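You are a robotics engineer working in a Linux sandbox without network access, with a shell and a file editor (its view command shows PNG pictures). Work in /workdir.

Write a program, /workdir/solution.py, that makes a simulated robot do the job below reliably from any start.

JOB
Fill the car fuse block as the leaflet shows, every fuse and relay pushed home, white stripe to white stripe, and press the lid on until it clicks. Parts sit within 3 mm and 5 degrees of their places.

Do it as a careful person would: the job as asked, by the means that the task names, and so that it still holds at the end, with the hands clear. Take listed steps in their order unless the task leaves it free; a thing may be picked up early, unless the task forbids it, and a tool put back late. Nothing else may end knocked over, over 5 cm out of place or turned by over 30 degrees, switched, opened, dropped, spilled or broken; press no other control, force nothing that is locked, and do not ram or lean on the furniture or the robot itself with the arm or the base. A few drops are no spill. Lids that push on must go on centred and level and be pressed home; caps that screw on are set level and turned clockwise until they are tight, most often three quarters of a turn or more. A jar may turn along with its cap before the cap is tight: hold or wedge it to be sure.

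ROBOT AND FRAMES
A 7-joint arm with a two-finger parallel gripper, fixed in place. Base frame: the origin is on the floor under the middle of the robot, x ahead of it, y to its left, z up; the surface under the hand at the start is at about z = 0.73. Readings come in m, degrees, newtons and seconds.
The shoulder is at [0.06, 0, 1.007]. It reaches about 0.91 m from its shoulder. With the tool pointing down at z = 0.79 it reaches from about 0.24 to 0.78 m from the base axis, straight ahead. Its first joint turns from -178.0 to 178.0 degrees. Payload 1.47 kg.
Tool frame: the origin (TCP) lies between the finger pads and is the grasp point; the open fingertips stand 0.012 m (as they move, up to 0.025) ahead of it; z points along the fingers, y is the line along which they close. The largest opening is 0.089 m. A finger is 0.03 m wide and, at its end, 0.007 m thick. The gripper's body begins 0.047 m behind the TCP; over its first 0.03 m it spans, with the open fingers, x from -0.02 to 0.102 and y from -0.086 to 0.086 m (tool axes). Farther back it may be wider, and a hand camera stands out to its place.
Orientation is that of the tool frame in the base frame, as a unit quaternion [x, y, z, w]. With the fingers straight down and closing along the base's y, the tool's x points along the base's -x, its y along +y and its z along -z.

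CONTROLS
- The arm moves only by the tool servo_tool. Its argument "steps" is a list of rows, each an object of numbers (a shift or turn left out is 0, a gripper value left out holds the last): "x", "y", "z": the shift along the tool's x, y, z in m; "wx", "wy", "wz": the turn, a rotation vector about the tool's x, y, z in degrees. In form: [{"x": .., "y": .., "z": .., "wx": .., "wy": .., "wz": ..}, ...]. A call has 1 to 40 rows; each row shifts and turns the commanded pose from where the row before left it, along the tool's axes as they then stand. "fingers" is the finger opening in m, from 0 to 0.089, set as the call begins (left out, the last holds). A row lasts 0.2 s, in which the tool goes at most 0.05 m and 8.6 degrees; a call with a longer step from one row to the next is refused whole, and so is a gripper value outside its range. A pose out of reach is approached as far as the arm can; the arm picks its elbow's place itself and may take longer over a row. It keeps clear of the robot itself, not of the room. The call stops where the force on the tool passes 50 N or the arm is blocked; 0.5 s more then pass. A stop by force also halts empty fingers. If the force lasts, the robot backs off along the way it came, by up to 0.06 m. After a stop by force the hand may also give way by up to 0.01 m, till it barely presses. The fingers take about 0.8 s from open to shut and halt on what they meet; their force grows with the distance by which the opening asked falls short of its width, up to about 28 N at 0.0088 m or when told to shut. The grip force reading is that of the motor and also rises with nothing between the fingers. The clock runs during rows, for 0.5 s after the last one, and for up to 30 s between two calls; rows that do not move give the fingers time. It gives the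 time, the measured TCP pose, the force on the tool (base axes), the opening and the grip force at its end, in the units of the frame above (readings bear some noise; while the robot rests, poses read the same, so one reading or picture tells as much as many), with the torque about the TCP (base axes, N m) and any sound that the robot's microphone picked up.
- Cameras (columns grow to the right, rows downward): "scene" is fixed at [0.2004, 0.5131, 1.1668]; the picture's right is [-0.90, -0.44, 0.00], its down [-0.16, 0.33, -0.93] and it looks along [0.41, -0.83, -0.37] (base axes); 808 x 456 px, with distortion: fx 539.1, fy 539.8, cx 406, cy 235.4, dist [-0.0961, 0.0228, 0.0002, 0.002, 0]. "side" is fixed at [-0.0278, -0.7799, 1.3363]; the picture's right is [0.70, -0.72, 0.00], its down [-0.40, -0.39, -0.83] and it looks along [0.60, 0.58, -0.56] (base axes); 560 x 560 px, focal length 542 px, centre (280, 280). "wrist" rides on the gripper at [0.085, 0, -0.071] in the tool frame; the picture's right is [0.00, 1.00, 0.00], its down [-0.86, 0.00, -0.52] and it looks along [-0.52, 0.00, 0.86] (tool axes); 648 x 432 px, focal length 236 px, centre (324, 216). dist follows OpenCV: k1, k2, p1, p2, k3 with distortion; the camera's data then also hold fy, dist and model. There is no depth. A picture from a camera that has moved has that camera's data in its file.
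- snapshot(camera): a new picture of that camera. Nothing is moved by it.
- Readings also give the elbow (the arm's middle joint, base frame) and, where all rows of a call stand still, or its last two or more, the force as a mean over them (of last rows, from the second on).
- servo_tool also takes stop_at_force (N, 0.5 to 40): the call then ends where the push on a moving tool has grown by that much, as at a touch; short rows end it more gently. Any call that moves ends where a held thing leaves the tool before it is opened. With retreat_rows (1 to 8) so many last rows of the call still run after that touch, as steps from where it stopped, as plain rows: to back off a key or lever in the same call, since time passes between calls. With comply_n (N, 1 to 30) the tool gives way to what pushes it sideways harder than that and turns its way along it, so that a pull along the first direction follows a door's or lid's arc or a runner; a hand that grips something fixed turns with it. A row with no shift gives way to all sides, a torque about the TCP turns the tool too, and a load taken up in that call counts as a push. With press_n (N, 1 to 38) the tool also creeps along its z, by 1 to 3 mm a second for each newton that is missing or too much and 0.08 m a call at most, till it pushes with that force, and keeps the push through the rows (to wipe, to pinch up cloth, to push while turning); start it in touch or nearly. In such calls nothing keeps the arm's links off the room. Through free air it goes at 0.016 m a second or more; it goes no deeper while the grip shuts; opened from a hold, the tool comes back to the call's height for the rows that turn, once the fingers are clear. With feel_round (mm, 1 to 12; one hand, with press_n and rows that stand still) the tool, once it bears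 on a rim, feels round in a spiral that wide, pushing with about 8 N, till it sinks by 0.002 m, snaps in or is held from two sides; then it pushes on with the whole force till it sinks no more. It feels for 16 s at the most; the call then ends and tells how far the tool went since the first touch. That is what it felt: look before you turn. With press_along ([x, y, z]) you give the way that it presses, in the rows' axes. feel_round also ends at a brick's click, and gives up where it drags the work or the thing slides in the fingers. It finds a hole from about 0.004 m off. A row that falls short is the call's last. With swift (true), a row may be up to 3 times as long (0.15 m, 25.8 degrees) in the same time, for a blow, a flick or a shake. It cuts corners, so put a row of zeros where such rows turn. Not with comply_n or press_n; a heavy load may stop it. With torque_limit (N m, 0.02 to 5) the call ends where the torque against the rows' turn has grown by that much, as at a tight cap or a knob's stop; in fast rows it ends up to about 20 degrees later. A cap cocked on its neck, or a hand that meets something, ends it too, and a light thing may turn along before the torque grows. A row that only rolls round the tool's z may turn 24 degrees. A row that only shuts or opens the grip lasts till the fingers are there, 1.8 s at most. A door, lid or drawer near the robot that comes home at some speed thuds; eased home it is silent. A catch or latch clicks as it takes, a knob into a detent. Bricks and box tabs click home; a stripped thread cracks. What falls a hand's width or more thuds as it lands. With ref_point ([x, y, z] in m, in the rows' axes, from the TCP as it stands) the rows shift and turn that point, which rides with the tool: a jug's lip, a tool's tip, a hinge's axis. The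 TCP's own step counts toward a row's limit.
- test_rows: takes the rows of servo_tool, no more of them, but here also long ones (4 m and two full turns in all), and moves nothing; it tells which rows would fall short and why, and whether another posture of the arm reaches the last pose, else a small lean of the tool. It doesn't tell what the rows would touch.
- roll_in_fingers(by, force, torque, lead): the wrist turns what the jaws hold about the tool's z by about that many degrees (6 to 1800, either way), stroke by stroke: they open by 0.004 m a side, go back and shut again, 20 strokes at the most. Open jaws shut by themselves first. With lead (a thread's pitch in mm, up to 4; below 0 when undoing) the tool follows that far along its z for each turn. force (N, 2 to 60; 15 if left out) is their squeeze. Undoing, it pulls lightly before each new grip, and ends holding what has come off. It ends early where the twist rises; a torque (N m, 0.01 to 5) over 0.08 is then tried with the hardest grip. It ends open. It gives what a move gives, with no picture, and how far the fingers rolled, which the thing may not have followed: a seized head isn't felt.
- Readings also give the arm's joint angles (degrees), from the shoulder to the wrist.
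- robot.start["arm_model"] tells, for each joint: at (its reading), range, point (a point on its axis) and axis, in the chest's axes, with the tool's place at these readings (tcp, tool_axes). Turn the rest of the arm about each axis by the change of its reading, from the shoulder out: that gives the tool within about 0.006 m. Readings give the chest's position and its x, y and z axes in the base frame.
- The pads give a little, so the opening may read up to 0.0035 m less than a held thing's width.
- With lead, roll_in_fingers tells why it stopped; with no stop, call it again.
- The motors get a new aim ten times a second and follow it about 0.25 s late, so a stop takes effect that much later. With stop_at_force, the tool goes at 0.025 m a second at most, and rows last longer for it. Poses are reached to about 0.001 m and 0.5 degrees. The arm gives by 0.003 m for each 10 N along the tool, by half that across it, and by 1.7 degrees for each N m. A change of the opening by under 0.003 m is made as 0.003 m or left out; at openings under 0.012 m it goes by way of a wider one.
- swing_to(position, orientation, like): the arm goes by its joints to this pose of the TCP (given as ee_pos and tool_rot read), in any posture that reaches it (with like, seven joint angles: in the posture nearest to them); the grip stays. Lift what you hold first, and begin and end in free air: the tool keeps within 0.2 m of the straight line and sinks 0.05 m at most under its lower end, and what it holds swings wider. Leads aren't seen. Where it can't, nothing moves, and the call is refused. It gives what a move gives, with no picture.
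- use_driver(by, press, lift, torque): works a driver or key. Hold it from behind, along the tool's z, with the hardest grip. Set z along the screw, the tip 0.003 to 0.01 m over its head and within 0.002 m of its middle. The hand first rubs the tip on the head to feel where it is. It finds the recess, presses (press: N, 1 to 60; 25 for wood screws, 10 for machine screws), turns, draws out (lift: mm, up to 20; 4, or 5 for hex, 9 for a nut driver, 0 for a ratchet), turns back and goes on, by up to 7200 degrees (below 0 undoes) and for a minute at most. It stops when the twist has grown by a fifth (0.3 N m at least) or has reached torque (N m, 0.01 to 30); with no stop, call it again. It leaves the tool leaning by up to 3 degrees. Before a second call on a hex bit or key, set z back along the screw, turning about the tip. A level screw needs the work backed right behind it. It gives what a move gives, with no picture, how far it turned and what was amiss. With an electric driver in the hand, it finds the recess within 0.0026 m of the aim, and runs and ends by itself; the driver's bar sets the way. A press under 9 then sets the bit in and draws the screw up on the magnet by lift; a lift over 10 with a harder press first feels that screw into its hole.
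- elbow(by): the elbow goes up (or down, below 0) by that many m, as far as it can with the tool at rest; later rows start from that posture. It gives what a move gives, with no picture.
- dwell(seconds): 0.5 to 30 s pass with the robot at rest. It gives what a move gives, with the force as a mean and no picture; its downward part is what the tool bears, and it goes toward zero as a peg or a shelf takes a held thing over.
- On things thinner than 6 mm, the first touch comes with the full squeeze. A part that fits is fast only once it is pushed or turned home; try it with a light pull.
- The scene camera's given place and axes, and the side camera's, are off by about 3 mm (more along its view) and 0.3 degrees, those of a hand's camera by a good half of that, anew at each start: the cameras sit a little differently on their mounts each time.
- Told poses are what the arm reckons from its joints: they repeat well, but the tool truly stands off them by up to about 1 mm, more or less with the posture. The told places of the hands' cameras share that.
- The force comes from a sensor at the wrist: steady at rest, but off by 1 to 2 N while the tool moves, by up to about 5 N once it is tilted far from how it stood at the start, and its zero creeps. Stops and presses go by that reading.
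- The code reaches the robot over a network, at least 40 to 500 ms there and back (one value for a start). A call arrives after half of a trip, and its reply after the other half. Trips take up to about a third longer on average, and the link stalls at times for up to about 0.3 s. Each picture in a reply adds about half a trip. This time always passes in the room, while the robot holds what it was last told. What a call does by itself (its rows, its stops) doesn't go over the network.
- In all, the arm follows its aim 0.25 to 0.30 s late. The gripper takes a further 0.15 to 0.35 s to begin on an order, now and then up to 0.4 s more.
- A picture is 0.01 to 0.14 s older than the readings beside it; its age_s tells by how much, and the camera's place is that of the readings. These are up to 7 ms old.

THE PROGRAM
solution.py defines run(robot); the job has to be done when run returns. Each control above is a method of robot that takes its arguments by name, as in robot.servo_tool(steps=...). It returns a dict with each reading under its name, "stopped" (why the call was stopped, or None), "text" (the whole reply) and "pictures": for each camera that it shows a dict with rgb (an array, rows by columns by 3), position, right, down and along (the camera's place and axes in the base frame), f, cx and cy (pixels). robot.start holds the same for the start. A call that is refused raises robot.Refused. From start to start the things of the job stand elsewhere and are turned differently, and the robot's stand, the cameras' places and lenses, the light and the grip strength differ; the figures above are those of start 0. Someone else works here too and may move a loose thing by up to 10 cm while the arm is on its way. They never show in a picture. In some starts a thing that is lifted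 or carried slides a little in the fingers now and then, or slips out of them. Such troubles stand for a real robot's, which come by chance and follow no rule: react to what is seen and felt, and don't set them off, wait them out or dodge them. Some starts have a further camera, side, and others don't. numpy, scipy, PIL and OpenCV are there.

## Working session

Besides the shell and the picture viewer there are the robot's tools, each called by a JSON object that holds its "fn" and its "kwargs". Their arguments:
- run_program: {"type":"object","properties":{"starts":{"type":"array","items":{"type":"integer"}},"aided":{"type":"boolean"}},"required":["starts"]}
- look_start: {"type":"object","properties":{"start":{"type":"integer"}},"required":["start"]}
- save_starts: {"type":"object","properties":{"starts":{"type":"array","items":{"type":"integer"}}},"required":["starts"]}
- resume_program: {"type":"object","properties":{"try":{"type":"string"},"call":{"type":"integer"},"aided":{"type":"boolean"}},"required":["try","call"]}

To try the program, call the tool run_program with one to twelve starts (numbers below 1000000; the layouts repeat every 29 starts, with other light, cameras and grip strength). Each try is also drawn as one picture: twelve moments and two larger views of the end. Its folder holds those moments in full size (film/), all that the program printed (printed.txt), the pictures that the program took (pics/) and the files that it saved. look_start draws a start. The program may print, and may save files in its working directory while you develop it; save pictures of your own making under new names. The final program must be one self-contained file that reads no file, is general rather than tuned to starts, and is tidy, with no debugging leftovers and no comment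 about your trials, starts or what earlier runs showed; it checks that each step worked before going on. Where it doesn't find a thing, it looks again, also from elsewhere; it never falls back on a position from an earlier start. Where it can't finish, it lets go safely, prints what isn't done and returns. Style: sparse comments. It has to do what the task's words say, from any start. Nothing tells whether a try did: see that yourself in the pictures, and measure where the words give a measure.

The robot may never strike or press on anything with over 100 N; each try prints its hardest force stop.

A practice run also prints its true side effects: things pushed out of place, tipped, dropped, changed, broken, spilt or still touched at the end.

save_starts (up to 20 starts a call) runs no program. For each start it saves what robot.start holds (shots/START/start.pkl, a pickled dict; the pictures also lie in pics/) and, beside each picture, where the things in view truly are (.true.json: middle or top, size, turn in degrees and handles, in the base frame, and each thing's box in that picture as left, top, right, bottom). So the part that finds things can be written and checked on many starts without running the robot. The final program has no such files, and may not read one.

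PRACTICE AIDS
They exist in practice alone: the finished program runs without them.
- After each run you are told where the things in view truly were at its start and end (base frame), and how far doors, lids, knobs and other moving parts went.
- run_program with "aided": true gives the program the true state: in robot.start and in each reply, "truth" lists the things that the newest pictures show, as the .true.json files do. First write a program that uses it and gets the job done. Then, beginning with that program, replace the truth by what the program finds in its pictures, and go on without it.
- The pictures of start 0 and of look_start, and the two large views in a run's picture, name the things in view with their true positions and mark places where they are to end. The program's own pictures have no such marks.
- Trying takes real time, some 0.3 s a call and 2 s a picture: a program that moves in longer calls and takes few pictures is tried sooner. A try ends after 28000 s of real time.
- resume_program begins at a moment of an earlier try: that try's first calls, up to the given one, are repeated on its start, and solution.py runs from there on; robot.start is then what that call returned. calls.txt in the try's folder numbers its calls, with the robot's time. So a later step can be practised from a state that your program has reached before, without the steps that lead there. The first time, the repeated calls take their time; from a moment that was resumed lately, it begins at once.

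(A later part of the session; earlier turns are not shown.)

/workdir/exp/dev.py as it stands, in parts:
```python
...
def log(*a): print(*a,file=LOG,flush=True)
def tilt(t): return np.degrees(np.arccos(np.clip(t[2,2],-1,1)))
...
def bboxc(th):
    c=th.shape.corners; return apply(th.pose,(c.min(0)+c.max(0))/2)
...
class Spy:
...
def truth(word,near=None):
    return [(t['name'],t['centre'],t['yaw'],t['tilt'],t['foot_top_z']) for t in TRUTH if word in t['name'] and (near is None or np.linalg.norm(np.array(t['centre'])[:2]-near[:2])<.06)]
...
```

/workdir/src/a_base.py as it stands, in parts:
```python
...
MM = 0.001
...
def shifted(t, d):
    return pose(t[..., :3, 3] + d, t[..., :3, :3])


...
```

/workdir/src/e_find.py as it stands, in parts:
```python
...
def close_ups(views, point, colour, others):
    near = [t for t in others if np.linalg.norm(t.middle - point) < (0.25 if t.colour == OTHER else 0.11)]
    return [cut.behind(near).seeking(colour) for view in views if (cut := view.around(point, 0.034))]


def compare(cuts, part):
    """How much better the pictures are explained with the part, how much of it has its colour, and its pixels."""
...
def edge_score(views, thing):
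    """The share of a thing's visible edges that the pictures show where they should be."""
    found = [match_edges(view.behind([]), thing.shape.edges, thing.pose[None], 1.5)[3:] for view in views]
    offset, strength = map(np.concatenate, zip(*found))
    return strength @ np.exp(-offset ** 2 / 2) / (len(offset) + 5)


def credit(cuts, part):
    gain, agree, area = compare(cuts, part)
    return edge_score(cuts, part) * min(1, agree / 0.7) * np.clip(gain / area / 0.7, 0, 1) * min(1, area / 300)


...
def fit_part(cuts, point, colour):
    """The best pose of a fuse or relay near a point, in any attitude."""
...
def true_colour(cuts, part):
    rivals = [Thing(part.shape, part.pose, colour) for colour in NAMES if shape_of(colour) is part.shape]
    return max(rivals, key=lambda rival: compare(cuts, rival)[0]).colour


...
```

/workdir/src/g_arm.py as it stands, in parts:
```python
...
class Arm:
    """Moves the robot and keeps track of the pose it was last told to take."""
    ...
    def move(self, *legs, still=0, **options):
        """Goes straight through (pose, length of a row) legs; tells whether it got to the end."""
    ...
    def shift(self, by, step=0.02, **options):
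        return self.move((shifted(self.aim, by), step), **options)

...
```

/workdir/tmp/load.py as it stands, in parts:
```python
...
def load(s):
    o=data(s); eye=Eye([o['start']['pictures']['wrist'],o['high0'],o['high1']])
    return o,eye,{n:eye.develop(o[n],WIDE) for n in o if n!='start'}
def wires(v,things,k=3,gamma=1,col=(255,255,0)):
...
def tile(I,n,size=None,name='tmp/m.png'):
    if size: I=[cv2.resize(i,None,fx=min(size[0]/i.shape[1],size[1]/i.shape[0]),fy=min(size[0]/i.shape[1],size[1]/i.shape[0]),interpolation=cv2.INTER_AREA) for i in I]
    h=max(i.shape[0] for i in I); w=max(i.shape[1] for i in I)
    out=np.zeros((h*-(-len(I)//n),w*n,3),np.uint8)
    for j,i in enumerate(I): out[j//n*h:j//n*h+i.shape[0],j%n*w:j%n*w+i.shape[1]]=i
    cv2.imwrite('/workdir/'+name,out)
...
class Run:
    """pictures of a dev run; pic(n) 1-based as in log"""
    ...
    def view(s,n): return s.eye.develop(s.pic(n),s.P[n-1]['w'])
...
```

```bash
cd /workdir && cat exp/dev.py exp/e6.py exp/e7.py mk.sh tmp/L tmp/G tmp/load.py tmp/t14.py; ls runs; df -h . | tail -1
```

```text
# DEV ONLY
import pickle,sys,time,os
np.set_printoptions(precision=1,suppress=True,linewidth=200)
LOG=open('log.txt','w'); PICS=[]; TRUTH=[]
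def log(*a): print(*a,file=LOG,flush=True)
def tilt(t): return np.degrees(np.arccos(np.clip(t[2,2],-1,1)))
def yaw(t): return np.degrees(np.arctan2(t[1,0],t[0,0]))
def bboxc(th):
    c=th.shape.corners; return apply(th.pose,(c.min(0)+c.max(0))/2)
def name(t): return {FUSE_BLOCK:'block',BOARD:'board',LID:'lid'}.get(t.shape) or NAMES[t.colour]
Thing.__repr__=lambda t:f"<{name(t)} {bboxc(t)*1000} t{tilt(t.pose):.0f} y{yaw(t.pose):.0f}>"
LIMIT=[1000,3]; SNAGS=[]
class Halt(BaseException): pass
class Spy:
    def __init__(s,r): s.r=r; s.start=r.start; s.Refused=r.Refused; s.w=.0888
    def __getattr__(s,n):
        def call(**k):
            f=sys._getframe(1); st=[]
            while f and len(st)<4:
                if f.f_code.co_name not in('move','swing_joints','picture','<listcomp>','shift','traced'): st.append(f.f_code.co_name)
                f=f.f_back
            st='<'.join(st[:2])
            try: r=getattr(s.r,n)(**k)
            except s.r.Refused as e: log('   REFUSED',n,st,e); raise
            if n=='snapshot':
                p=dict(r['pictures'][k['camera']]); p['rgb']=None; p['w']=s.w; p['truth']=r.get('truth'); PICS.append(p); log('   pic',len(PICS),st); TRUTH[:]=r.get('truth') or []
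            elif n=='test_rows':
                if 'short' in r['text']: log('   test',len(k['steps']),re.sub(r'\(1 is at the shoulder\)|would fall short: [^(]*','',r['text'])[:80])
            else:
                if r['time_s']>LIMIT[0] or len(SNAGS)>LIMIT[1]: raise Halt()
                s.w=r['grip_width']; o={a:(round(b,4) if isinstance(b,float) else b) for a,b in k.items() if a not in('steps','position','orientation','like','press_along')}
                log('  ',r['time_s'],st,o or '',np.array(r['ee_pos'])*1000,'F',np.array(r.get('mean force',r['wrist_force'])),'w %.1f'%(s.w*1000),(r['stopped'] or '')[:60],np.array(r['joint angles']).astype(int) if st.startswith(('swing','travel')) else '',*[l for l in r['text'].split('\n') if l.startswith(('heard','the tool went'))])
            return r
        return call
def truth(word,near=None):
    return [(t['name'],t['centre'],t['yaw'],t['tilt'],t['foot_top_z']) for t in TRUTH if word in t['name'] and (near is None or np.linalg.norm(np.array(t['centre'])[:2]-near[:2])<.06)]
def lean(T): return int(round(np.degrees(np.arccos(np.clip(-T[2,2],-1,1)))*(1 if T[2,0]>-.01 else -1)))
def d6(T): return f"{T[:3,3]*1000}{np.degrees(rotvec(T[:3,:3]))}"
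def mv(m): return f'push {m.part}' if m.kind=='push' else f"{m.kind} {m.cost:.2f} {m.part} lean {lean(m.part.pose@m.grip['hold'])},{lean(m.target@m.grip['hold'])} w{m.grip['width']*1000:.0f} g{m.grip['cost']:.2f} -> {m.target[:3,3]*1000}" if m.part else 'NO MOVE'
def hook(cls,n,pre=None,post=None):
    f=getattr(cls,n)
    def traced(*a,**k):
        x=pre(*a) if pre else None
        r=f(*a,**k)
        if post: post(r,x,*a)
        return r
    setattr(cls,n,traced)
def _snag(s,m): Exception.__init__(s,m); log('SNAG',m); SNAGS.append(m)
Snag.__init__=_snag
hook(Job,'perform',lambda s,m,*a:log('MOVE',mv(m)))
hook(Planner,'place',None,lambda r,x,*a:log('REPLACE',mv(r)))
hook(Job,'lower',None,lambda r,x,*a:log('   short %.1f'%(r*1000)))
def _g(r,x,s):
    PICS[-1]['hold']=(s.arm.load.colour,x); log(' gauge',d6(inv(x)@s.arm.load.pose),s.arm.load.moved(s.bench.tool_of(r)@s.arm.load.pose),truth(name(s.arm.load),s.arm.aim[:3,3]))
hook(Job,'gauge',lambda s:s.arm.load.pose,_g)
hook(Bench,'recount',lambda s,*a:list(s.loose),lambda r,x,s,*a:log('RECOUNT',a[0]*1000,'old',[t for t in x if t not in s.loose],'new',[t for t in s.loose if t not in x],'missing',[NAMES[c] for c in s.missing()]))
hook(Bench,'locate',lambda s,t:t.pose,lambda r,x,s,t:log('LOCATE',t,d6(inv(x)@t.pose)))
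hook(Bench,'survey',None,lambda r,x,s:log('SURVEY',s.z,s.things(),s.missing()))
hook(Bench,'sight',None,lambda r,x,s,v,p:r is None and log(' unsighted',p,'pic',len(PICS)))
hook(Bench,'track',lambda s,v:{t:t.pose for t in s.large.values()},lambda r,x,s,v:[log(' tracked',t,d6(inv(p)@t.pose)) for t,p in x.items() if gap(p,t.pose)[0]>.0018])
_run=run
def run(robot):
    try: _run(Spy(robot))
    except Halt: print('HALTED',SNAGS)
    finally: pickle.dump(PICS,open('pics.pkl','wb'))

def run(robot):
    arm=Arm(Spy(robot)); T=arm.tool
    g=arm.ground=Ground.__new__(Ground); g.kin,g.z,g.horizon=arm.kin,.73,np.full(361,.8)
    goal=arm.kin.postures(T[None])[0][0]
    for w in arm.detours(goal): print(arm.safe([arm.joints,*w,goal]),[arm.kin.forward(q)[:3,3]*1000 for q in w])
    arm.swing(T)

# DEV: other orders
_run2=run
def run(robot):
    n=[k for k in range(29) if np.allclose(pickle.load(open(f'/workdir/shots/{k}/start.pkl','rb'))['pictures']['scene']['position'],robot.start['pictures']['scene']['position'])] if os.path.exists('/workdir/shots/0/start.pkl') else ['nofile']
    print('start',n)
    def due(self):
        empty=[p for p in [(0,0),(1,0),(1,1),(1,2),(1,3)] if p not in self.seated]
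        return [p for p in empty if p[0]==empty[0][0]]
    Bench.due=due
    _run2(robot)
#!/bin/bash
cd /workdir; cat src/*.py "$@" > solution.py; python3 -c "import ast;ast.parse(open('solution.py').read())"; wc -l solution.py
#!/bin/bash
# L run from to [width]
sed -n "$2,$3p" /workdir/runs/$1/log.txt | sed -e "s/'stop_at_force'/sf/; s/: the force on the tool.*much a\?//; s/  */ /g; s/ cube relay//; s/ maxi fuse//; s/'fingers'/f/" | cut -c1-${4:-200}
#!/bin/bash
# G run [pattern] [width]
grep -nE "${2:-MOVE|SNAG|REPLACE}" /workdir/runs/$1/log.txt | sed "s/  */ /g; s/stopped in row 2: it sank and bears again, or is held from t the tool went since the first touch/SANK/; s/'press_n'/p/; s/'feel_round'/fr/; s/'stop_at_force'/sf/; s/: the force on the tool.*much a\?//; s/ cube relay//; s/ maxi fuse//; s/\[ /[/g" | cut -c1-${3:-130}
import glob,pickle,sys,time
sys.path.insert(0,'/workdir/tmp')
for _f in sorted(glob.glob('/workdir/src/*.py')): exec(compile(open(_f).read(),_f,'exec'))
np.set_printoptions(precision=2,suppress=True,linewidth=220)
SETS=sorted(int(f.split('/s')[-1][:-4]) for f in glob.glob('/workdir/data/s*.pkl'))
def data(s): return pickle.load(open(f'/workdir/data/s{s}.pkl','rb'))
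def load(s):
    o=data(s); eye=Eye([o['start']['pictures']['wrist'],o['high0'],o['high1']])
    return o,eye,{n:eye.develop(o[n],WIDE) for n in o if n!='start'}
def wires(v,things,k=3,gamma=1,col=(255,255,0)):
    out=cv2.resize(np.clip(255*(np.clip(v.rgb[...,::-1],0,255)/255)**gamma,0,255).astype(np.uint8),None,fx=k,fy=k,interpolation=cv2.INTER_CUBIC)
    for th in things:
      for b,m in th.shape.pieces:
        t=th.pose; c=v.project(apply(t,corners(b)))[0]; eye=apply(inv(t),v.camera[:3,3]); C=corners(b)
        for i in range(8):
            for ax,j in enumerate((4,2,1)):
                if i&j: continue
                vis=any((eye[a]>b[1,a] and C[i,a]==b[1,a]) or (eye[a]<b[0,a] and C[i,a]==b[0,a]) for a in range(3) if a!=ax)
                if vis: cv2.line(out,tuple(np.rint((c[i]+.5)*k-.5).astype(int)),tuple(np.rint((c[i|j]+.5)*k-.5).astype(int)),(0,0,255) if m==WHITE else (255,0,255) if m==METAL else col,1)
    return out
def tile(I,n,size=None,name='tmp/m.png'):
    if size: I=[cv2.resize(i,None,fx=min(size[0]/i.shape[1],size[1]/i.shape[0]),fy=min(size[0]/i.shape[1],size[1]/i.shape[0]),interpolation=cv2.INTER_AREA) for i in I]
    h=max(i.shape[0] for i in I); w=max(i.shape[1] for i in I)
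    out=np.zeros((h*-(-len(I)//n),w*n,3),np.uint8)
    for j,i in enumerate(I): out[j//n*h:j//n*h+i.shape[0],j%n*w:j%n*w+i.shape[1]]=i
    cv2.imwrite('/workdir/'+name,out)
def truths(o):
    L=[]
    for n in o:
        for t in (o[n]['truth'] or []):
            if not any(u['name']==t['name'] and np.linalg.norm(np.subtract(u['centre'],t['centre']))<.008 for u in L): L.append(t)
    return L
def bboxc(th):
    c=th.shape.corners; return apply(th.pose,(c.min(0)+c.max(0))/2)
def tilt(t): return np.degrees(np.arccos(np.clip(t[2,2],-1,1)))
def yaw(t): return np.degrees(np.arctan2(t[1,0],t[0,0]))
def scene(s):
    big,parts,kd,hor,bare=pickle.load(open('/workdir/tmp/scenes.pkl','rb'))[s]; kin=Kinematics.__new__(Kinematics); kin.__dict__=kd
    g=Ground.__new__(Ground); g.kin,g.z,g.horizon,g.bare=kin,.73,hor,bare
    return kin,g,[Thing(sh,t) for sh,t in zip((FUSE_BLOCK,BOARD,LID),big)],[Thing(shape_of(c),p,c) for c,p in parts]
class Run:
    """pictures of a dev run; pic(n) 1-based as in log"""
    def __init__(s,name):
        s.dir='/workdir/runs/'+name; s.P=pickle.load(open(s.dir+'/pics.pkl','rb'))
        s.files=sorted((f for f in glob.glob(s.dir+'/pics/*_wrist.png') if not f.endswith('/000_wrist.png')),key=lambda f:int(f.split('/')[-1].split('_')[0]))
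        s.eye=Eye([s.pic(i) for i in (1,2,3)])
    def pic(s,n): return dict(s.P[n-1],rgb=cv2.imread(s.files[n-1])[...,::-1].copy())
    def view(s,n): return s.eye.develop(s.pic(n),s.P[n-1]['w'])
    def tool(s,n): return told_camera(s.P[n-1])@inv(TOLD_MOUNT)
exec(open('/workdir/tmp/load.py').read())
sc=pickle.load(open('tmp/scenes.pkl','rb'))
ROWS=[(RELAY_ROW,(GREY,BLACK,BLACK,PURPLE)),(FUSE_ROWS[0],(GREEN,RED,YELLOW,ORANGE)),(FUSE_ROWS[1],(YELLOW,ORANGE,BLUE,GREEN))]
print({k:len(v) for k,v in zip('FRL',GRIPS.values())})
def lean(T): return int(round(np.degrees(np.arccos(np.clip(-T[2,2],-1,1)))*(1 if T[2,0]>-.01 else -1)))
def work(s):
    big,parts,kd,hor,bare=sc[s]; kin=Kinematics.__new__(Kinematics); kin.__dict__=kd
    g=Ground.__new__(Ground); g.kin,g.z,g.horizon,g.bare=kin,.73,hor,bare
    block,board,lid=K=[Thing(sh,t) for sh,t in zip((FUSE_BLOCK,BOARD,LID),big)]
    P=[Thing(shape_of(c),p,c) for c,p in parts]; done=[]; pl=Planner(kin,g); log=[]; t0=time.time()
    for y,cols in ROWS:
        seats=[(c,block.pose@pose(np.array([x,y,40])*MM)) for x,c in zip(COLUMNS,cols)]
        for it in range(14):
            if not seats: break
            m=cheapest(pl.plan(p,S,board,[t for t in K+P+done if t is not p]) for p in P for S in [[t for c,t in seats if c==p.colour]] if S)
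            if not m.part: log.append('FAIL'+str([NAMES[c] for c,_ in seats])); break
            log.append(f"{NAMES[m.part.colour][:3]}:{m.kind}{m.cost:.1f}"+(f"({lean(m.part.pose@m.grip['hold'])},{lean(m.target@m.grip['hold'])})" if m.cost>dict(seat=.6,stand=2,hole=2.3,slot=2.3,rest=3.7,drag=0)[m.kind] else ''))
            m.part.pose=m.target
            if m.kind=='seat': P.remove(m.part); done.append(m.part); seats=[(c,t) for c,t in seats if gap(t,m.target)[0]>.01]
    for it in range(3):
        m=pl.plan(lid,[block.pose@pose([0,0,.033])],board,[block,board]+done)
        if not m.part: log.append('LIDFAIL'); break
        m.cost>.4 and log.append(f"lid:{m.kind}{m.cost:.1f}({lean(m.part.pose@m.grip['hold'])},{lean(m.target@m.grip['hold'])})"); lid.pose=m.target
        if m.kind=='seat': break
    print(s,'%.0fs'%(time.time()-t0),len(log),*[l for l in log if '(' in l or 'FAIL' in l],flush=True)
from multiprocessing import Pool
with Pool(2) as pool: pool.map(work,list(map(int,sys.argv[1:] or SETS)),1)
003_start0
004_start21
005_start0
006_start0
007_start0
007_start1
007_start2
007_start3
007_start4
007_start8
008_start10
008_start11
008_start12
008_start13
008_start16
008_start18
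008_start20
008_start21
008_start22
008_start23
008_start5
008_start9
009_start0
010_start9
011_start0
011_start11
012_start11
013_start0
013_start3
013_start5
013_start9
014_start0
014_start3
014_start5
014_start9
015_start3
016_start3
/dev/vda        252G  3.1G   79G   4% /
```

View /workdir/start0/pics/000_scene.png

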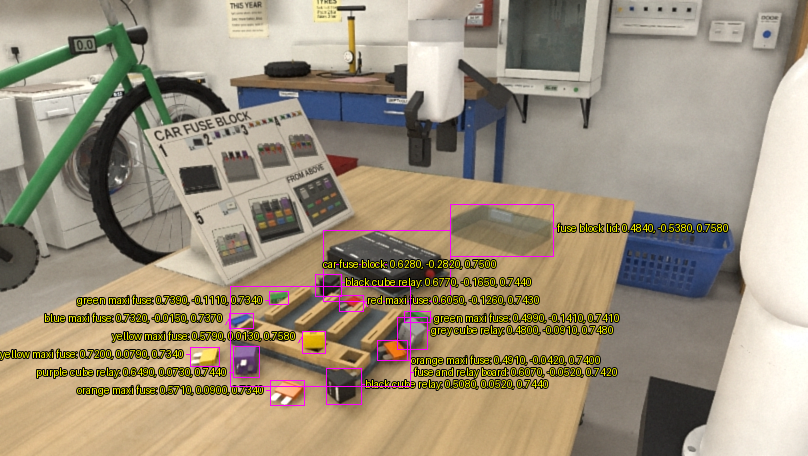

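```bash
cd /workdir && sed -n 292,306p runs/014_start9/calls.txt | cut -c1-250; tmp/G 014_start9 | head -40; grep -n "slot" runs/014_start9/log.txt | cut -c1-200
```

```text
292 537.7 s servo_tool
293 540.0 s servo_tool
294 540.2 s test_rows
295 547.3 s servo_tool
296 547.5 s snapshot
297 551.5 s servo_tool
298 551.6 s snapshot
299 552.7 s servo_tool
300 554.9 s servo_tool
301 556.2 s servo_tool
302 558.2 s servo_tool
303 558.6 s test_rows
304 562.7 s servo_tool
305 562.9 s snapshot
306 566.7 s servo_tool
30:MOVE stand 1.26 <grey [554.2 130.4 744.2] t91 y82> lean -31,60 w28 g0.08 -> [576.8 188.2 742.1]
45:MOVE seat 0.10 <grey [576.8 188.2 748.6] t0 y20> lean 0,0 w28 g0.06 -> [443.7 -256.9 770. ]
78:MOVE hole 1.75 <yellow [494.8 94.2 738.2] t101 y-96> lean 61,-40 w29 g0.37 -> [523.1 60.4 754.1]
97:MOVE seat 0.12 <yellow [523.1 60.4 758.6] t0 y45> lean 0,0 w9 g0.06 -> [528.4 -296.4 770. ]
123:MOVE rest 2.81 <red [742.5 34.6 733.8] t88 y38> lean -3,0 w29 g0.21 -> [598.5 217.7 734.6]
138:MOVE hole 1.70 <red [594.4 216. 734.6] t90 y-68> lean 60,-30 w29 g0.44 -> [523.1 60.4 754.1]
158:MOVE seat 0.12 <red [523.1 60.4 758.6] t0 y45> lean 0,0 w9 g0.06 -> [486.4 -297.2 770. ]
163:SNAG the fingers met something on the way down
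172:MOVE seat 0.29 <red [523.1 61. 757.6] t16 y44> lean -16,0 w9 g0.10 -> [486.4 -297.2 770. ]
198:MOVE rest 3.37 <orange [735.2 -95.1 733.6] t85 y-46> lean 5,10 w29 g0.61 -> [598.5 217.7 734.6]
213:MOVE hole 1.75 <orange [594.4 216. 734.6] t90 y-68> lean 60,-30 w29 g0.44 -> [523.1 60.4 754.1]
233:MOVE seat 0.13 <orange [523.1 60.4 758.6] t0 y45> lean 0,0 w9 g0.06 -> [570.4 -295.7 770. ]
238:SNAG the fingers met something on the way down
250:MOVE seat 0.52 <orange [522.1 61.7 757.4] t19 y-135> lean 19,0 w9 g0.10 -> [570.4 -295.7 770. ]
286:MOVE drag 4.12 <green [662.2 25.9 742.9] t87 y-73> lean -10,-10 w0 g0.17 -> [666.5 -2.8 742.6]
302:MOVE drag 4.10 <green [661.6 25. 743.3] t87 y-75> lean 10,10 w0 g0.17 -> [665.7 -3.8 743. ]
319:MOVE slot 2.65 <green [662. 12. 743.1] t86 y-82> lean 46,-40 w29 g0.46 -> [576.4 -55.9 754.1]
339:MOVE seat 0.11 <green [576.4 -55.9 758.6] t0 y90> lean 0,0 w9 g0.06 -> [444.4 -297.9 770. ]
372:MOVE seat 0.85 <lid [608.9 -518.9 758.1] t0 y63> lean 10,10 w50 g0.06 -> [507.3 -292.7 763. ]
377:SNAG the fingers met something on the way down
391:MOVE seat 0.88 <lid [609. -518.9 758.1] t0 y-117> lean -10,-10 w50 g0.06 -> [507.3 -292.7 763. ]
397:SNAG the fingers met something on the way down
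319:MOVE slot 2.65 <green [662.   12.  743.1] t86 y-82> lean 46,-40 w29 g0.46 -> [576.4 -55.9 754.1]
```

```bash
cd /workdir && cat > exp/e6.py <<'E'

def run(robot):
    arm=Arm(Spy(robot)); T=arm.tool
    def tr():
        arm.robot.snapshot(camera='wrist'); log('TRUTH',truth('board'),truth('green',T[:3,3]))
    tr()
    for off,pn in (((2,0),2),((-2.5,0),3),((3.5,1),4),((-2,-1),8),((0,2),3)):
        log('TRY',off,pn)
        S=shifted(T,np.r_[off,0]*MM)
        arm.move((S,0.004),still=1)
        arm.shift(-0.019*Z,0.002,stop_at_force=3)
        arm.move(still=2,press_n=pn,feel_round=5,press_along=(-arm.aim[2,:3]).tolist())
        log(arm.state['stopped'])
        arm.aim=arm.tool
        tr()
        arm.move((shifted(arm.aim,(T[2,3]-arm.aim[2,3])*Z),0.004))
    tr()
E
./mk.sh exp/dev.py exp/e6.py
```

```text
1714 solution.py
```

{"fn": "resume_program", "kwargs": {"try": "014_start9", "call": 299, "aided": true}}

```text
start 9: the program ran to its end; ended at 628 s after 27 calls; force stops 0; side effects: fb fuse0 is still touched; picture: runs/017_start9/film.png
truly, at the start (base frame, m): car fuse block middle [0.507, -0.292, 0.75], turned 1.0 degrees; green maxi fuse middle [0.662, 0.026, 0.743], turned 108.0 degrees; red maxi fuse middle [0.743, 0.035, 0.734], turned 39.0 degrees; yellow maxi fuse middle [0.495, 0.094, 0.738], turned -97.0 degrees; orange maxi fuse middle [0.605, 0.015, 0.743], turned -175.0 degrees; yellow maxi fuse middle [0.668, -0.064, 0.743], turned -13.0 degrees; orange maxi fuse middle [0.735, -0.095, 0.734], turned -45.0 degrees; blue maxi fuse middle [0.588, -0.122, 0.734], turned -144.0 degrees; green maxi fuse middle [0.549, 0.029, 0.75], turned 90.0 degrees; grey cube relay middle [0.554, 0.129, 0.744], turned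 43.0 degrees; black cube relay middle [0.649, 0.119, 0.744], turned -34.0 degrees; black cube relay middle [0.713, 0.11, 0.744], turned -9.0 degrees; purple cube relay middle [0.489, -0.02, 0.746], turned 178.0 degrees; fuse block lid middle [0.609, -0.519, 0.758], turned 63.0 degrees
truly, at the end (base frame, m): car fuse block middle [0.507, -0.292, 0.75], turned 1.0 degrees; green maxi fuse middle [0.574, -0.054, 0.776], turned -89.0 degrees; red maxi fuse middle [0.486, -0.297, 0.775], turned -179.0 degrees; yellow maxi fuse middle [0.528, -0.297, 0.775], turned 1.0 degrees; orange maxi fuse middle [0.61, 0.02, 0.743], turned -176.0 degrees; yellow maxi fuse middle [0.671, -0.057, 0.743], turned -12.0 degrees; orange maxi fuse middle [0.57, -0.296, 0.775], turned 1.0 degrees; blue maxi fuse middle [0.588, -0.122, 0.734], turned -144.0 degrees; green maxi fuse middle [0.552, 0.028, 0.743], turned 90.0 degrees; grey cube relay middle [0.443, -0.257, 0.777], turned -179.0 degrees; black cube relay middle [0.649, 0.119, 0.744], turned -34.0 degrees; black cube relay middle [0.713, 0.11, 0.744], turned -9.0 degrees; purple cube relay middle [0.478, -0.018, 0.744], turned -152.0 degrees; fuse block lid middle [0.609, -0.519, 0.758], turned 63.0 degrees; fuse and relay board middle [0.611, 0.004, 0.742], turned -90.0 degrees; fuse block leaflet middle [0.918, -0.273, 0.863], turned -86.0 degrees
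```

```bash
cd /workdir && tmp/L 017_start9 1 70 260
```

```text
 pic 1 tr<run
TRUTH [('fuse and relay board', [0.605, -0.001, 0.742], -90.0, 0, [0.73, 0.754])] [('green', [0.576, -0.056, 0.776], -89.0, 0, [0.759, 0.793])]
TRY (2, 0) 2
 554.0 run<<module> [553.7 -56.3 793.5] F [-0.5 0.7 -0.9] w 29.2 
 555.8 run<<module> {sf: 3} [554.4 -55.7 788.2] F [-0.9 0.5 0. ] w 29.2 stopped in row 6 
 562.1 run<<module> {'press_n': 2, 'feel_round': 5} [554.9 -58. 776.1] F [-0.7 0.5 0.8] w 29.2 stopped in row 2: it sank and bears again, or is held from t the tool went since the first touch: [0.0004, -0.0019, -0.0126]
stopped in row 2: it sank and bears again, or is held from two sides; the commanded pose is now the measured one
 pic 2 tr<run
TRUTH [('fuse and relay board', [0.607, -0.001, 0.742], -89.0, 0, [0.73, 0.754])] [('green', [0.579, -0.058, 0.758], -89.0, 0, [0.741, 0.776])]
 564.0 run<<module> [554.8 -57.9 792.7] F [-0.5 0.3 -1.1] w 29.2 
TRY (-2.5, 0) 3
 565.4 run<<module> [550.3 -56.4 792.8] F [-0.4 0.7 -0.7] w 29.2 
 567.0 run<<module> {sf: 3} [550.1 -56.2 788.6] F [-0.5 0.5 -0.2] w 29.2 stopped in row 5 
 576.6 run<<module> {'press_n': 3, 'feel_round': 5} [546.1 -56.1 775.7] F [-0.5 0.4 1.7] w 29.2 stopped in row 2: it sank and bears again, or is held from t the tool went since the first touch: [-0.0045, 0.0002, -0.0129]
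stopped in row 2: it sank and bears again, or is held from two sides; the commanded pose is now the measured one
 pic 3 tr<run
TRUTH [('fuse and relay board', [0.607, -0.001, 0.742], -89.0, 0, [0.73, 0.754])] [('green', [0.571, -0.056, 0.758], -89.0, 0, [0.741, 0.776])]
 578.6 run<<module> [545.7 -56.4 793.5] F [-0.2 0.5 -0.7] w 29.2 
TRY (3.5, 1) 4
 580.1 run<<module> [555.6 -55.9 793.3] F [-0.5 0.4 -0.4] w 29.2 
 582.8 run<<module> {sf: 3} [555.9 -55.9 775.7] F [-1.6 0.3 1.8] w 29.2 
 599.8 run<<module> {'press_n': 4, 'feel_round': 5} [557.8 -50.5 775.6] F [-0.8 0.3 3.4] w 29.2 the tool went since the first touch: [0.0019, 0.0054, -0.0002]
None
 pic 4 tr<run
TRUTH [('fuse and relay board', [0.61, 0.004, 0.742], -90.0, 0, [0.73, 0.754])] [('green', [0.582, -0.051, 0.758], -89.0, 0, [0.741, 0.776])]
 601.7 run<<module> [558.7 -50.8 792.4] F [-0.7 0.4 -1. ] w 29.2 
TRY (-2, -1) 8
 603.2 run<<module> [551.1 -58.2 792.8] F [-0.2 0.5 -1. ] w 29.2 
 605.0 run<<module> {sf: 3} [551.5 -58.2 788.3] F [-0.1 0.4 0.1] w 29.2 stopped in row 5 
 612.2 run<<module> {'press_n': 8, 'feel_round': 5} [548. -59. 774.9] F [-0.8 0.4 6.3] w 29.2 stopped in row 2: it sank and bears again, or is held from t the tool went since the first touch: [-0.0043, -0.001, -0.0132]
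stopped in row 2: it sank and bears again, or is held from two sides; the commanded pose is now the measured one
 pic 5 tr<run
TRUTH [('fuse and relay board', [0.611, 0.004, 0.742], -90.0, 0, [0.73, 0.754])] [('green', [0.573, -0.059, 0.758], -89.0, 1, [0.741, 0.776])]
 614.1 run<<module> [548.3 -59.5 794. ] F [-0.8 0.5 -0.3] w 29.2 
TRY (0, 2) 3
 615.5 run<<module> [551.9 -54.8 793.3] F [-0.2 0.2 -0.5] w 29.2 
 617.2 run<<module> {sf: 3} [552.1 -54.9 788.3] F [-0.7 0.1 0.2] w 29.2 stopped in row 5 
 625.9 run<<module> {'press_n': 3, 'feel_round': 5} [549.2 -54.2 775.3] F [-0.6 0.5 1.6] w 29.2 stopped in row 2: it sank and bears again, or is held from t the tool went since the first touch: [-0.0031, 0.0005, -0.0129]
stopped in row 2: it sank and bears again, or is held from two sides; the commanded pose is now the measured one
 pic 6 tr<run
TRUTH [('fuse and relay board', [0.611, 0.004, 0.742], -90.0, 0, [0.73, 0.754])] [('green', [0.574, -0.054, 0.758], -89.0, 0, [0.741, 0.776])]
 627.8 run<<module> [550.2 -54.4 793.3] F [-0.4 0.5 -0.7] w 29.2 
 pic 7 tr<run
TRUTH [('fuse and relay board', [0.611, 0.004, 0.742], -90.0, 0, [0.73, 0.754])] [('green', [0.574, -0.054, 0.776], -89.0, 0, [0.759, 0.793])]
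```

```bash
cd /workdir
tmp/G 014_start0 'MOVE|SNAG|REPLACE|RECOUNT|lay_down' 220 | tail -32; grep -n "bear" runs/014_start9/log.txt | head -22 | cut -c1-120;  grep -n "bear" runs/014_start3/log.txt | head -22 | cut -c1-120
```

```text
30:MOVE stand 1.31 <grey [480. -91.3 748.1] t90 y-12> lean 52,-40 w28 g0.11 -> [576.8 188.2 742. ]
47:MOVE seat 0.10 <grey [576.8 188.2 748.5] t0 y-40> lean 0,0 w28 g0.06 -> [580.4 -226.1 770. ]
57:REPLACE seat 0.02 <grey [606.8 -51.5 736.5] t0 y-90> lean 0,0 w28 g0.06 -> [580.4 -226.1 770. ]
61:REPLACE seat 0.02 <grey [606.8 -51.5 736.5] t0 y-90> lean 0,0 w28 g0.06 -> [580.4 -226.1 770. ]
66:REPLACE seat 0.02 <grey [606.8 -51.5 736.5] t0 y-90> lean 0,0 w28 g0.06 -> [580.4 -226.1 770. ]
70:REPLACE seat 0.02 <grey [606.8 -51.5 736.5] t0 y-90> lean 0,0 w28 g0.06 -> [580.4 -226.1 770. ]
71:SNAG there is no way to put the part in place
73: 146.0 travel<lay_down [296. -507.3 867.6] F [-0.6 -0.5 -0.6] w 28.0 
74: 151.3 lower<lay_down {sf: 3} [296.8 -507.1 775.2] F [0.3 0.2 1. ] w 28.0 stopped in row 12
85:RECOUNT [296.7 -507.4 756.4] old [] new [] missing ['grey']
100:RECOUNT [302.2 -501.6 735. ] old [] new [] missing ['grey']
107:RECOUNT [817.2 -416.6 735. ] old [] new [] missing ['grey']
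114:RECOUNT [227.2 -191.6 735. ] old [] new [] missing ['grey']
121:RECOUNT [847.2 -116.6 735. ] old [] new [] missing ['grey']
128:RECOUNT [606.8 -51.5 734. ] old [] new [] missing ['grey']
135:RECOUNT [752.1 -198.3 730. ] old [] new [] missing ['grey']
142:RECOUNT [478.8 -213.3 730. ] old [] new [] missing ['grey']
154:RECOUNT [580.1 -406.2 730. ] old [] new [] missing ['grey']
161:RECOUNT [810. 0.1 730. ] old [] new [] missing ['grey']
168:RECOUNT [409.5 -18.2 730. ] old [] new [] missing ['grey']
175:RECOUNT [780. -432.5 730. ] old [] new [] missing ['grey']
182:RECOUNT [540.6 137.9 730. ] old [] new [] missing ['grey']
190:RECOUNT [368.4 -380.7 730. ] old [] new [] missing ['grey']
197:RECOUNT [732.9 193.1 730. ] old [] new [] missing ['grey']
62:   98.5 bear<enter  [ 443.6 -257.4  811. ] F [ 1.1 -1.   5.9] w 28.1 
63:   99.6 bear<enter  [ 443.2 -257.6  807.8] F [ 0.8 -1.3  8. ] w 28.1 
64:   100.8 bear<enter  [ 443.4 -257.7  807.3] F [-0.4  0.2 16. ] w 28.1 
65:   101.7 bear<enter  [ 443.3 -257.6  806.5] F [ 0.  -0.5 18.9] w 28.1 
66:   102.7 bear<enter  [ 443.2 -257.6  806.1] F [-0.8  0.1 22.2] w 28.1 
67:   103.8 bear<enter  [ 443.1 -257.5  806.1] F [ 2.6 -1.  -0.3] w 28.1 
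73:   112.0 bear<push_home  [ 442.9 -257.   823.6] F [-1.3  0.6  8.7] w 0.0 
74:   113.2 bear<push_home  [ 442.8 -256.9  823.6] F [-0.9  0.9 16.2] w 0.0 
75:   114.3 bear<push_home  [ 442.  -256.3  819.6] F [ 2.  -0.6 16.1] w 0.0  heard: snap
76:   115.4 bear<push_home  [ 441.3 -256.4  819.7] F [-0.1  0.   0.4] w 0.0 
115:   178.9 bear<enter  [ 527.7 -295.9  810.2] F [ 0.8 -1.3  2.2] w 8.5 
116:   180.0 bear<enter  [ 527.4 -295.7  807.2] F [ 0.7 -1.7  3.6] w 8.5 
117:   181.2 bear<enter  [ 527.3 -295.9  805.8] F [0.2 1.1 9.6] w 8.5 
118:   182.3 bear<enter  [ 527.3 -295.7  802.5] F [ 1.4 -0.3  9.9] w 8.5 
119:   183.4 bear<enter  [ 527.3 -295.7  800.8] F [ 1.8 -1.  13.9] w 8.5  heard: snap
120:   184.5 bear<enter  [ 527.3 -295.6  800.8] F [ 1.9 -1.5 -0.1] w 8.5 
190:   306.0 bear<enter  [ 485.9 -297.2  817. ] F [-0.3  1.2  4.5] w 8.8 
191:   307.1 bear<enter  [ 485.8 -296.8  814.3] F [ 2.3 -1.2  5.5] w 8.8 
192:   308.3 bear<enter  [ 485.9 -296.9  812.8] F [-0.3  1.  10.8] w 8.8 
193:   309.4 bear<enter  [ 485.8 -296.8  810.6] F [ 3.3 -1.2 12.5] w 8.8 
194:   310.5 bear<enter  [ 486.  -297.   808.8] F [ 0.3  0.4 17.8] w 8.8  heard: snap
195:   311.6 bear<enter  [ 485.9 -296.9  808.8] F [ 2.2 -0.4 -0.6] w 8.8 
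86:   143.3 bear<enter  [600.3 243.5 813. ] F [-0.3 -0.3  5.3] w 28.0 
87:   144.6 bear<enter  [600.2 243.5 813. ] F [-0.4 -0.7 10.4] w 28.0 
88:   145.9 bear<enter  [599.8 243.3 813. ] F [ 0.4 -0.8 15. ] w 28.0 
89:   147.1 bear<enter  [599.8 243.2 813. ] F [-1.5 -0.7 20.7] w 28.0 
90:   148.6 bear<enter  [598.3 242.3 812.7] F [ 0.  -0.5 -0.9] w 28.0 
91:   152.4 enter<perform {'press_n': 20, 'feel_round': 5} [597.9 242.9 806.6] F [-2.6 -1.1  8.8] w 28.0 stopped in row 
97:   161.9 bear<push_home  [600.2 243.5 824.7] F [ 0.5 -0.2  3.5] w 0.0 
98:   163.2 bear<push_home  [600.  243.9 824.6] F [-0.1  0.3  8.1] w 0.0 
99:   164.5 bear<push_home  [599.9 244.2 824.6] F [-1.6 -0.4 14.6] w 0.0 
100:   165.8 bear<push_home  [599.5 243.9 824.2] F [-1.   0.4 18.9] w 0.0 
101:   167.1 bear<push_home  [599.3 244.1 823.8] F [ 0.1 -0.7 22.8] w 0.0 
102:   168.6 bear<push_home  [598.5 244.7 820.1] F [-0.6 -0.4  0.9] w 0.0 stopped in row 2: the force on the tool passed
103:   169.6 bear<push_home  [598.9 244.8 820.1] F [-0.  -0.5 -0.2] w 0.0 
143:   238.9 bear<enter  [643.  326.2 812.6] F [2.1 1.8 4.4] w 8.4 
144:   240.1 bear<enter  [643.  326.7 811. ] F [2.1 1.2 7.2] w 8.4 
145:   241.4 bear<enter  [642.9 326.7 808. ] F [ 0.7 -0.3  9.6] w 8.4 
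146:   242.6 bear<enter  [642.8 326.7 807.6] F [ 0.2 -0.4 13.8] w 8.4 
147:   243.9 bear<enter  [642.4 326.5 807. ] F [ 2.8  1.7 16.3] w 8.4 
148:   244.9 bear<enter  [642.6 326.4 806.1] F [-1.7 -0.8 21.2] w 8.4 
149:   246.4 bear<enter  [642.8 326.5 806.1] F [-1.2 -1.7  3.2] w 8.4 
155:   255.8 bear<push_home  [642.8 327.7 820.5] F [ 0.4 -0.2  4.9] w 0.0 
156:   257.0 bear<push_home  [643.1 327.6 820.4] F [ 0.  -0.5  9. ] w 0.0 
```

```bash
cd /workdir && tmp/L 014_start0 73 100 160; cat > tmp/t30.py <<'E'
exec(open('/workdir/tmp/load.py').read())
R=Run('014_start0')
V=[R.view(n) for n in map(int,sys.argv[1:])]
print([ (t['name'],t['centre'],t['tilt']) for t in R.P[int(sys.argv[1])-1]['truth'] if 'grey' in t['name']])
tile([wires(v,[],1) for v in V],3)
E
```

```text
 146.0 travel<lay_down [ 296. -507.3 867.6] F [-0.6 -0.5 -0.6] w 28.0 
 151.3 lower<lay_down {sf: 3} [ 296.8 -507.1 775.2] F [0.3 0.2 1. ] w 28.0 stopped in row 12
 short 1.9
 152.7 fingers<release {f: 0.034} [ 296.7 -507.2 775.2] F [0.2 0.1 0.6] w 33.9 
 154.8 withdraw<release [ 296.6 -506.8 849. ] F [ 0. -0.4 0.4] w 33.9 
 157.1 travel<face {f: 0.0889} [ 280.4 -516.8 852.2] F [0.1 0.1 0. ] w 88.3 
 pic 21 look<look_round
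 162.1 travel<face {f: 0.0889} [ 312.2 -517.9 839.8] F [-0.1 -0.3 -0.2] w 88.3 
 pic 22 look<look_round
 167.1 travel<face {f: 0.0889} [ 299.6 -488.6 839.6] F [ 0.6 -0.5 0.1] w 88.3 
 pic 23 look<look_round
 tracked <lid [ 486.1 -538.2 758. ] t0 y165> [-2.9 0.5 0. ][ 0. 0. -0.1]
RECOUNT [ 296.7 -507.4 756.4] old [] new [] missing ['grey']
 173.8 travel<face {f: 0.0889} [ 331.3 -411.9 1045.2] F [-1.1 0.4 0.1] w 88.3 
 pic 24 overview<search
 177.1 travel<face {f: 0.0889} [ 489.2 -243. 1044.7] F [-0.6 -0.2 -0.4] w 88.3 
 pic 25 overview<search
 180.3 travel<face {f: 0.0889} [ 552.9 -30.7 1045.2] F [ 0.3 -0.4 0. ] w 88.3 
 pic 26 overview<search
 183.6 travel<face {f: 0.0889} [ 513.2 196.7 1045. ] F [ 0.8 -0.8 -0.6] w 88.3 
 pic 27 overview<search
 191.7 travel<face {f: 0.0889} [ 318.7 -493.9 838.9] F [-0. -0.4 -0. ] w 88.3 
 pic 28 look<look_round
 196.8 travel<face {f: 0.0889} [ 299.6 -519.8 838.6] F [-0.5 -0. 0.2] w 88.3 
 pic 29 look<look_round
 201.8 travel<face {f: 0.0889} [ 284.6 -491. 839.6] F [ 0.2 -0.3 0.5] w 88.3 
 pic 30 look<look_round
RECOUNT [ 302.2 -501.6 735. ] old [] new [] missing ['grey']
```

```bash
cd /workdir && cat >> tmp/t30.py <<'E'
p=np.array([.2967,-.5074,.755])
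cuts=close_ups(V,p,GREY,[])
part=fit_part(cuts,p,GREY)
print(bboxc(part),tilt(part.pose),credit(cuts,part),compare(cuts,part),edge_score(cuts,part),true_colour(cuts,part))
tile([wires(v,[],1) for v in V]+[wires(c,[part],4) for c in cuts],3,(500,340))
E
python3 tmp/t30.py 21 22 23
```

```text
[('grey cube relay', [0.297, -0.507, 0.748], 0)]
[ 0.3  -0.51  0.75] 1.7077650302154488 0.42466284580085184 (np.float32(17502.975), np.float64(0.9782512205947625), np.int64(4506)) 0.42466284580085184 8
```

View /workdir/tmp/m.png

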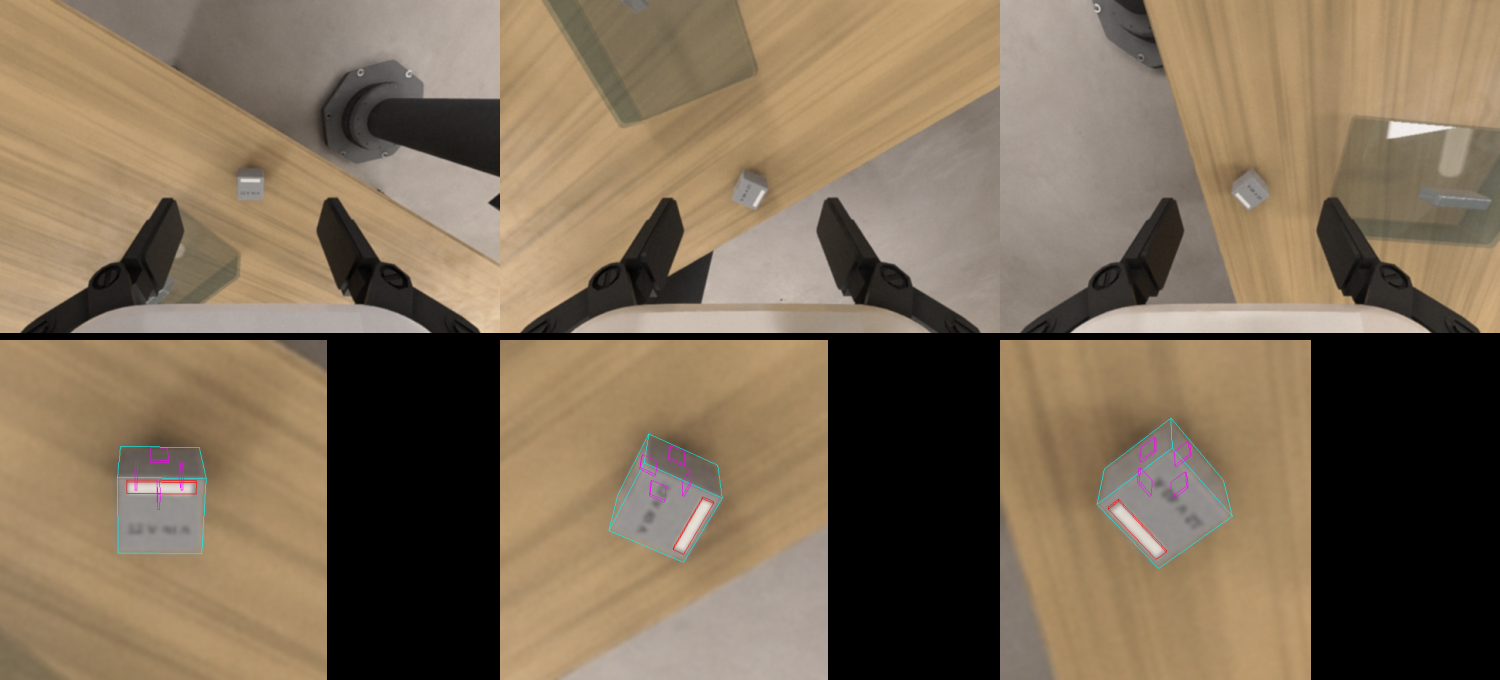

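```bash
cd /workdir && cat tmp/t10.py
```

```text
exec(open('/workdir/tmp/load.py').read())
big=pickle.load(open('tmp/big.pkl','rb')); out={}
WANT=[GREY,BLACK,BLACK,PURPLE,GREEN,RED,YELLOW,ORANGE,YELLOW,ORANGE,BLUE,GREEN]
for s in map(int,sys.argv[1:] or SETS):
    o,eye,V=load(s); tr=[t for t in truths(o) if 'maxi' in t['name'] or 'cube' in t['name']]
    R=[V[k] for k in V if k[0]=='r']; known=[Thing(sh,t) for sh,t in zip((FUSE_BLOCK,BOARD,LID),big[s])]
    known[1].pose=fit(R,BOARD.edges,known[1].pose[None],(3,2,1.5),FLAT)[0][0]
    kin=Kinematics(o['start']); g=Ground(kin,list(V.values()),known,.73)
    t0=time.time(); F=find_parts(R,WANT,known,known[1].middle,.25,g); t0=time.time()-t0
    out[s]=([k.pose for k in known],[(p.colour,p.pose) for p in F],kin.__dict__,g.horizon,g.bare); E=[]; bad=''
    for t in tr:
        c=[p for p in F if NAMES[p.colour]==t['name'].split()[0]]
        p=min(c,key=lambda p:np.linalg.norm(bboxc(p)-t['centre']),default=None)
        if p is None: bad+=f"\n   missing {t['name']} {t['centre']} {t['tilt']}"; continue
        e=np.linalg.norm(bboxc(p)-t['centre'])*1000; dt=tilt(p.pose)-t['tilt']; E.append((e,abs(dt)))
        dy=wrap(yaw(p.pose)-t['yaw']+180) if p.shape is RELAY and abs(p.pose[2,0])<.9 else 0
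        if e>2.5 or abs(dt)>5 or abs(dy)>6: bad+=f"\n   {t['name']} {t['centre']} tilt {t['tilt']} err {e:.1f} dtilt {dt:.0f} dyaw {dy:.0f}"
    l=[t for t in truths(o) if 'leaf' in t['name']][0]; b,r=kin.polar(apply(pose([*l['centre'][:2],.73],rot(Z,l['yaw'])),[[x,-.0965,0] for x in(-.2,-.1,0,.1,.2)]))
    print(s,len(F),'%.1fs'%t0,np.median(E,0),'hor','%.2f'%(g.horizon.min()-r.min()),len(g.bare),bad)
if len(sys.argv)<2: pickle.dump(out,open('tmp/scenes.pkl','wb'))
```

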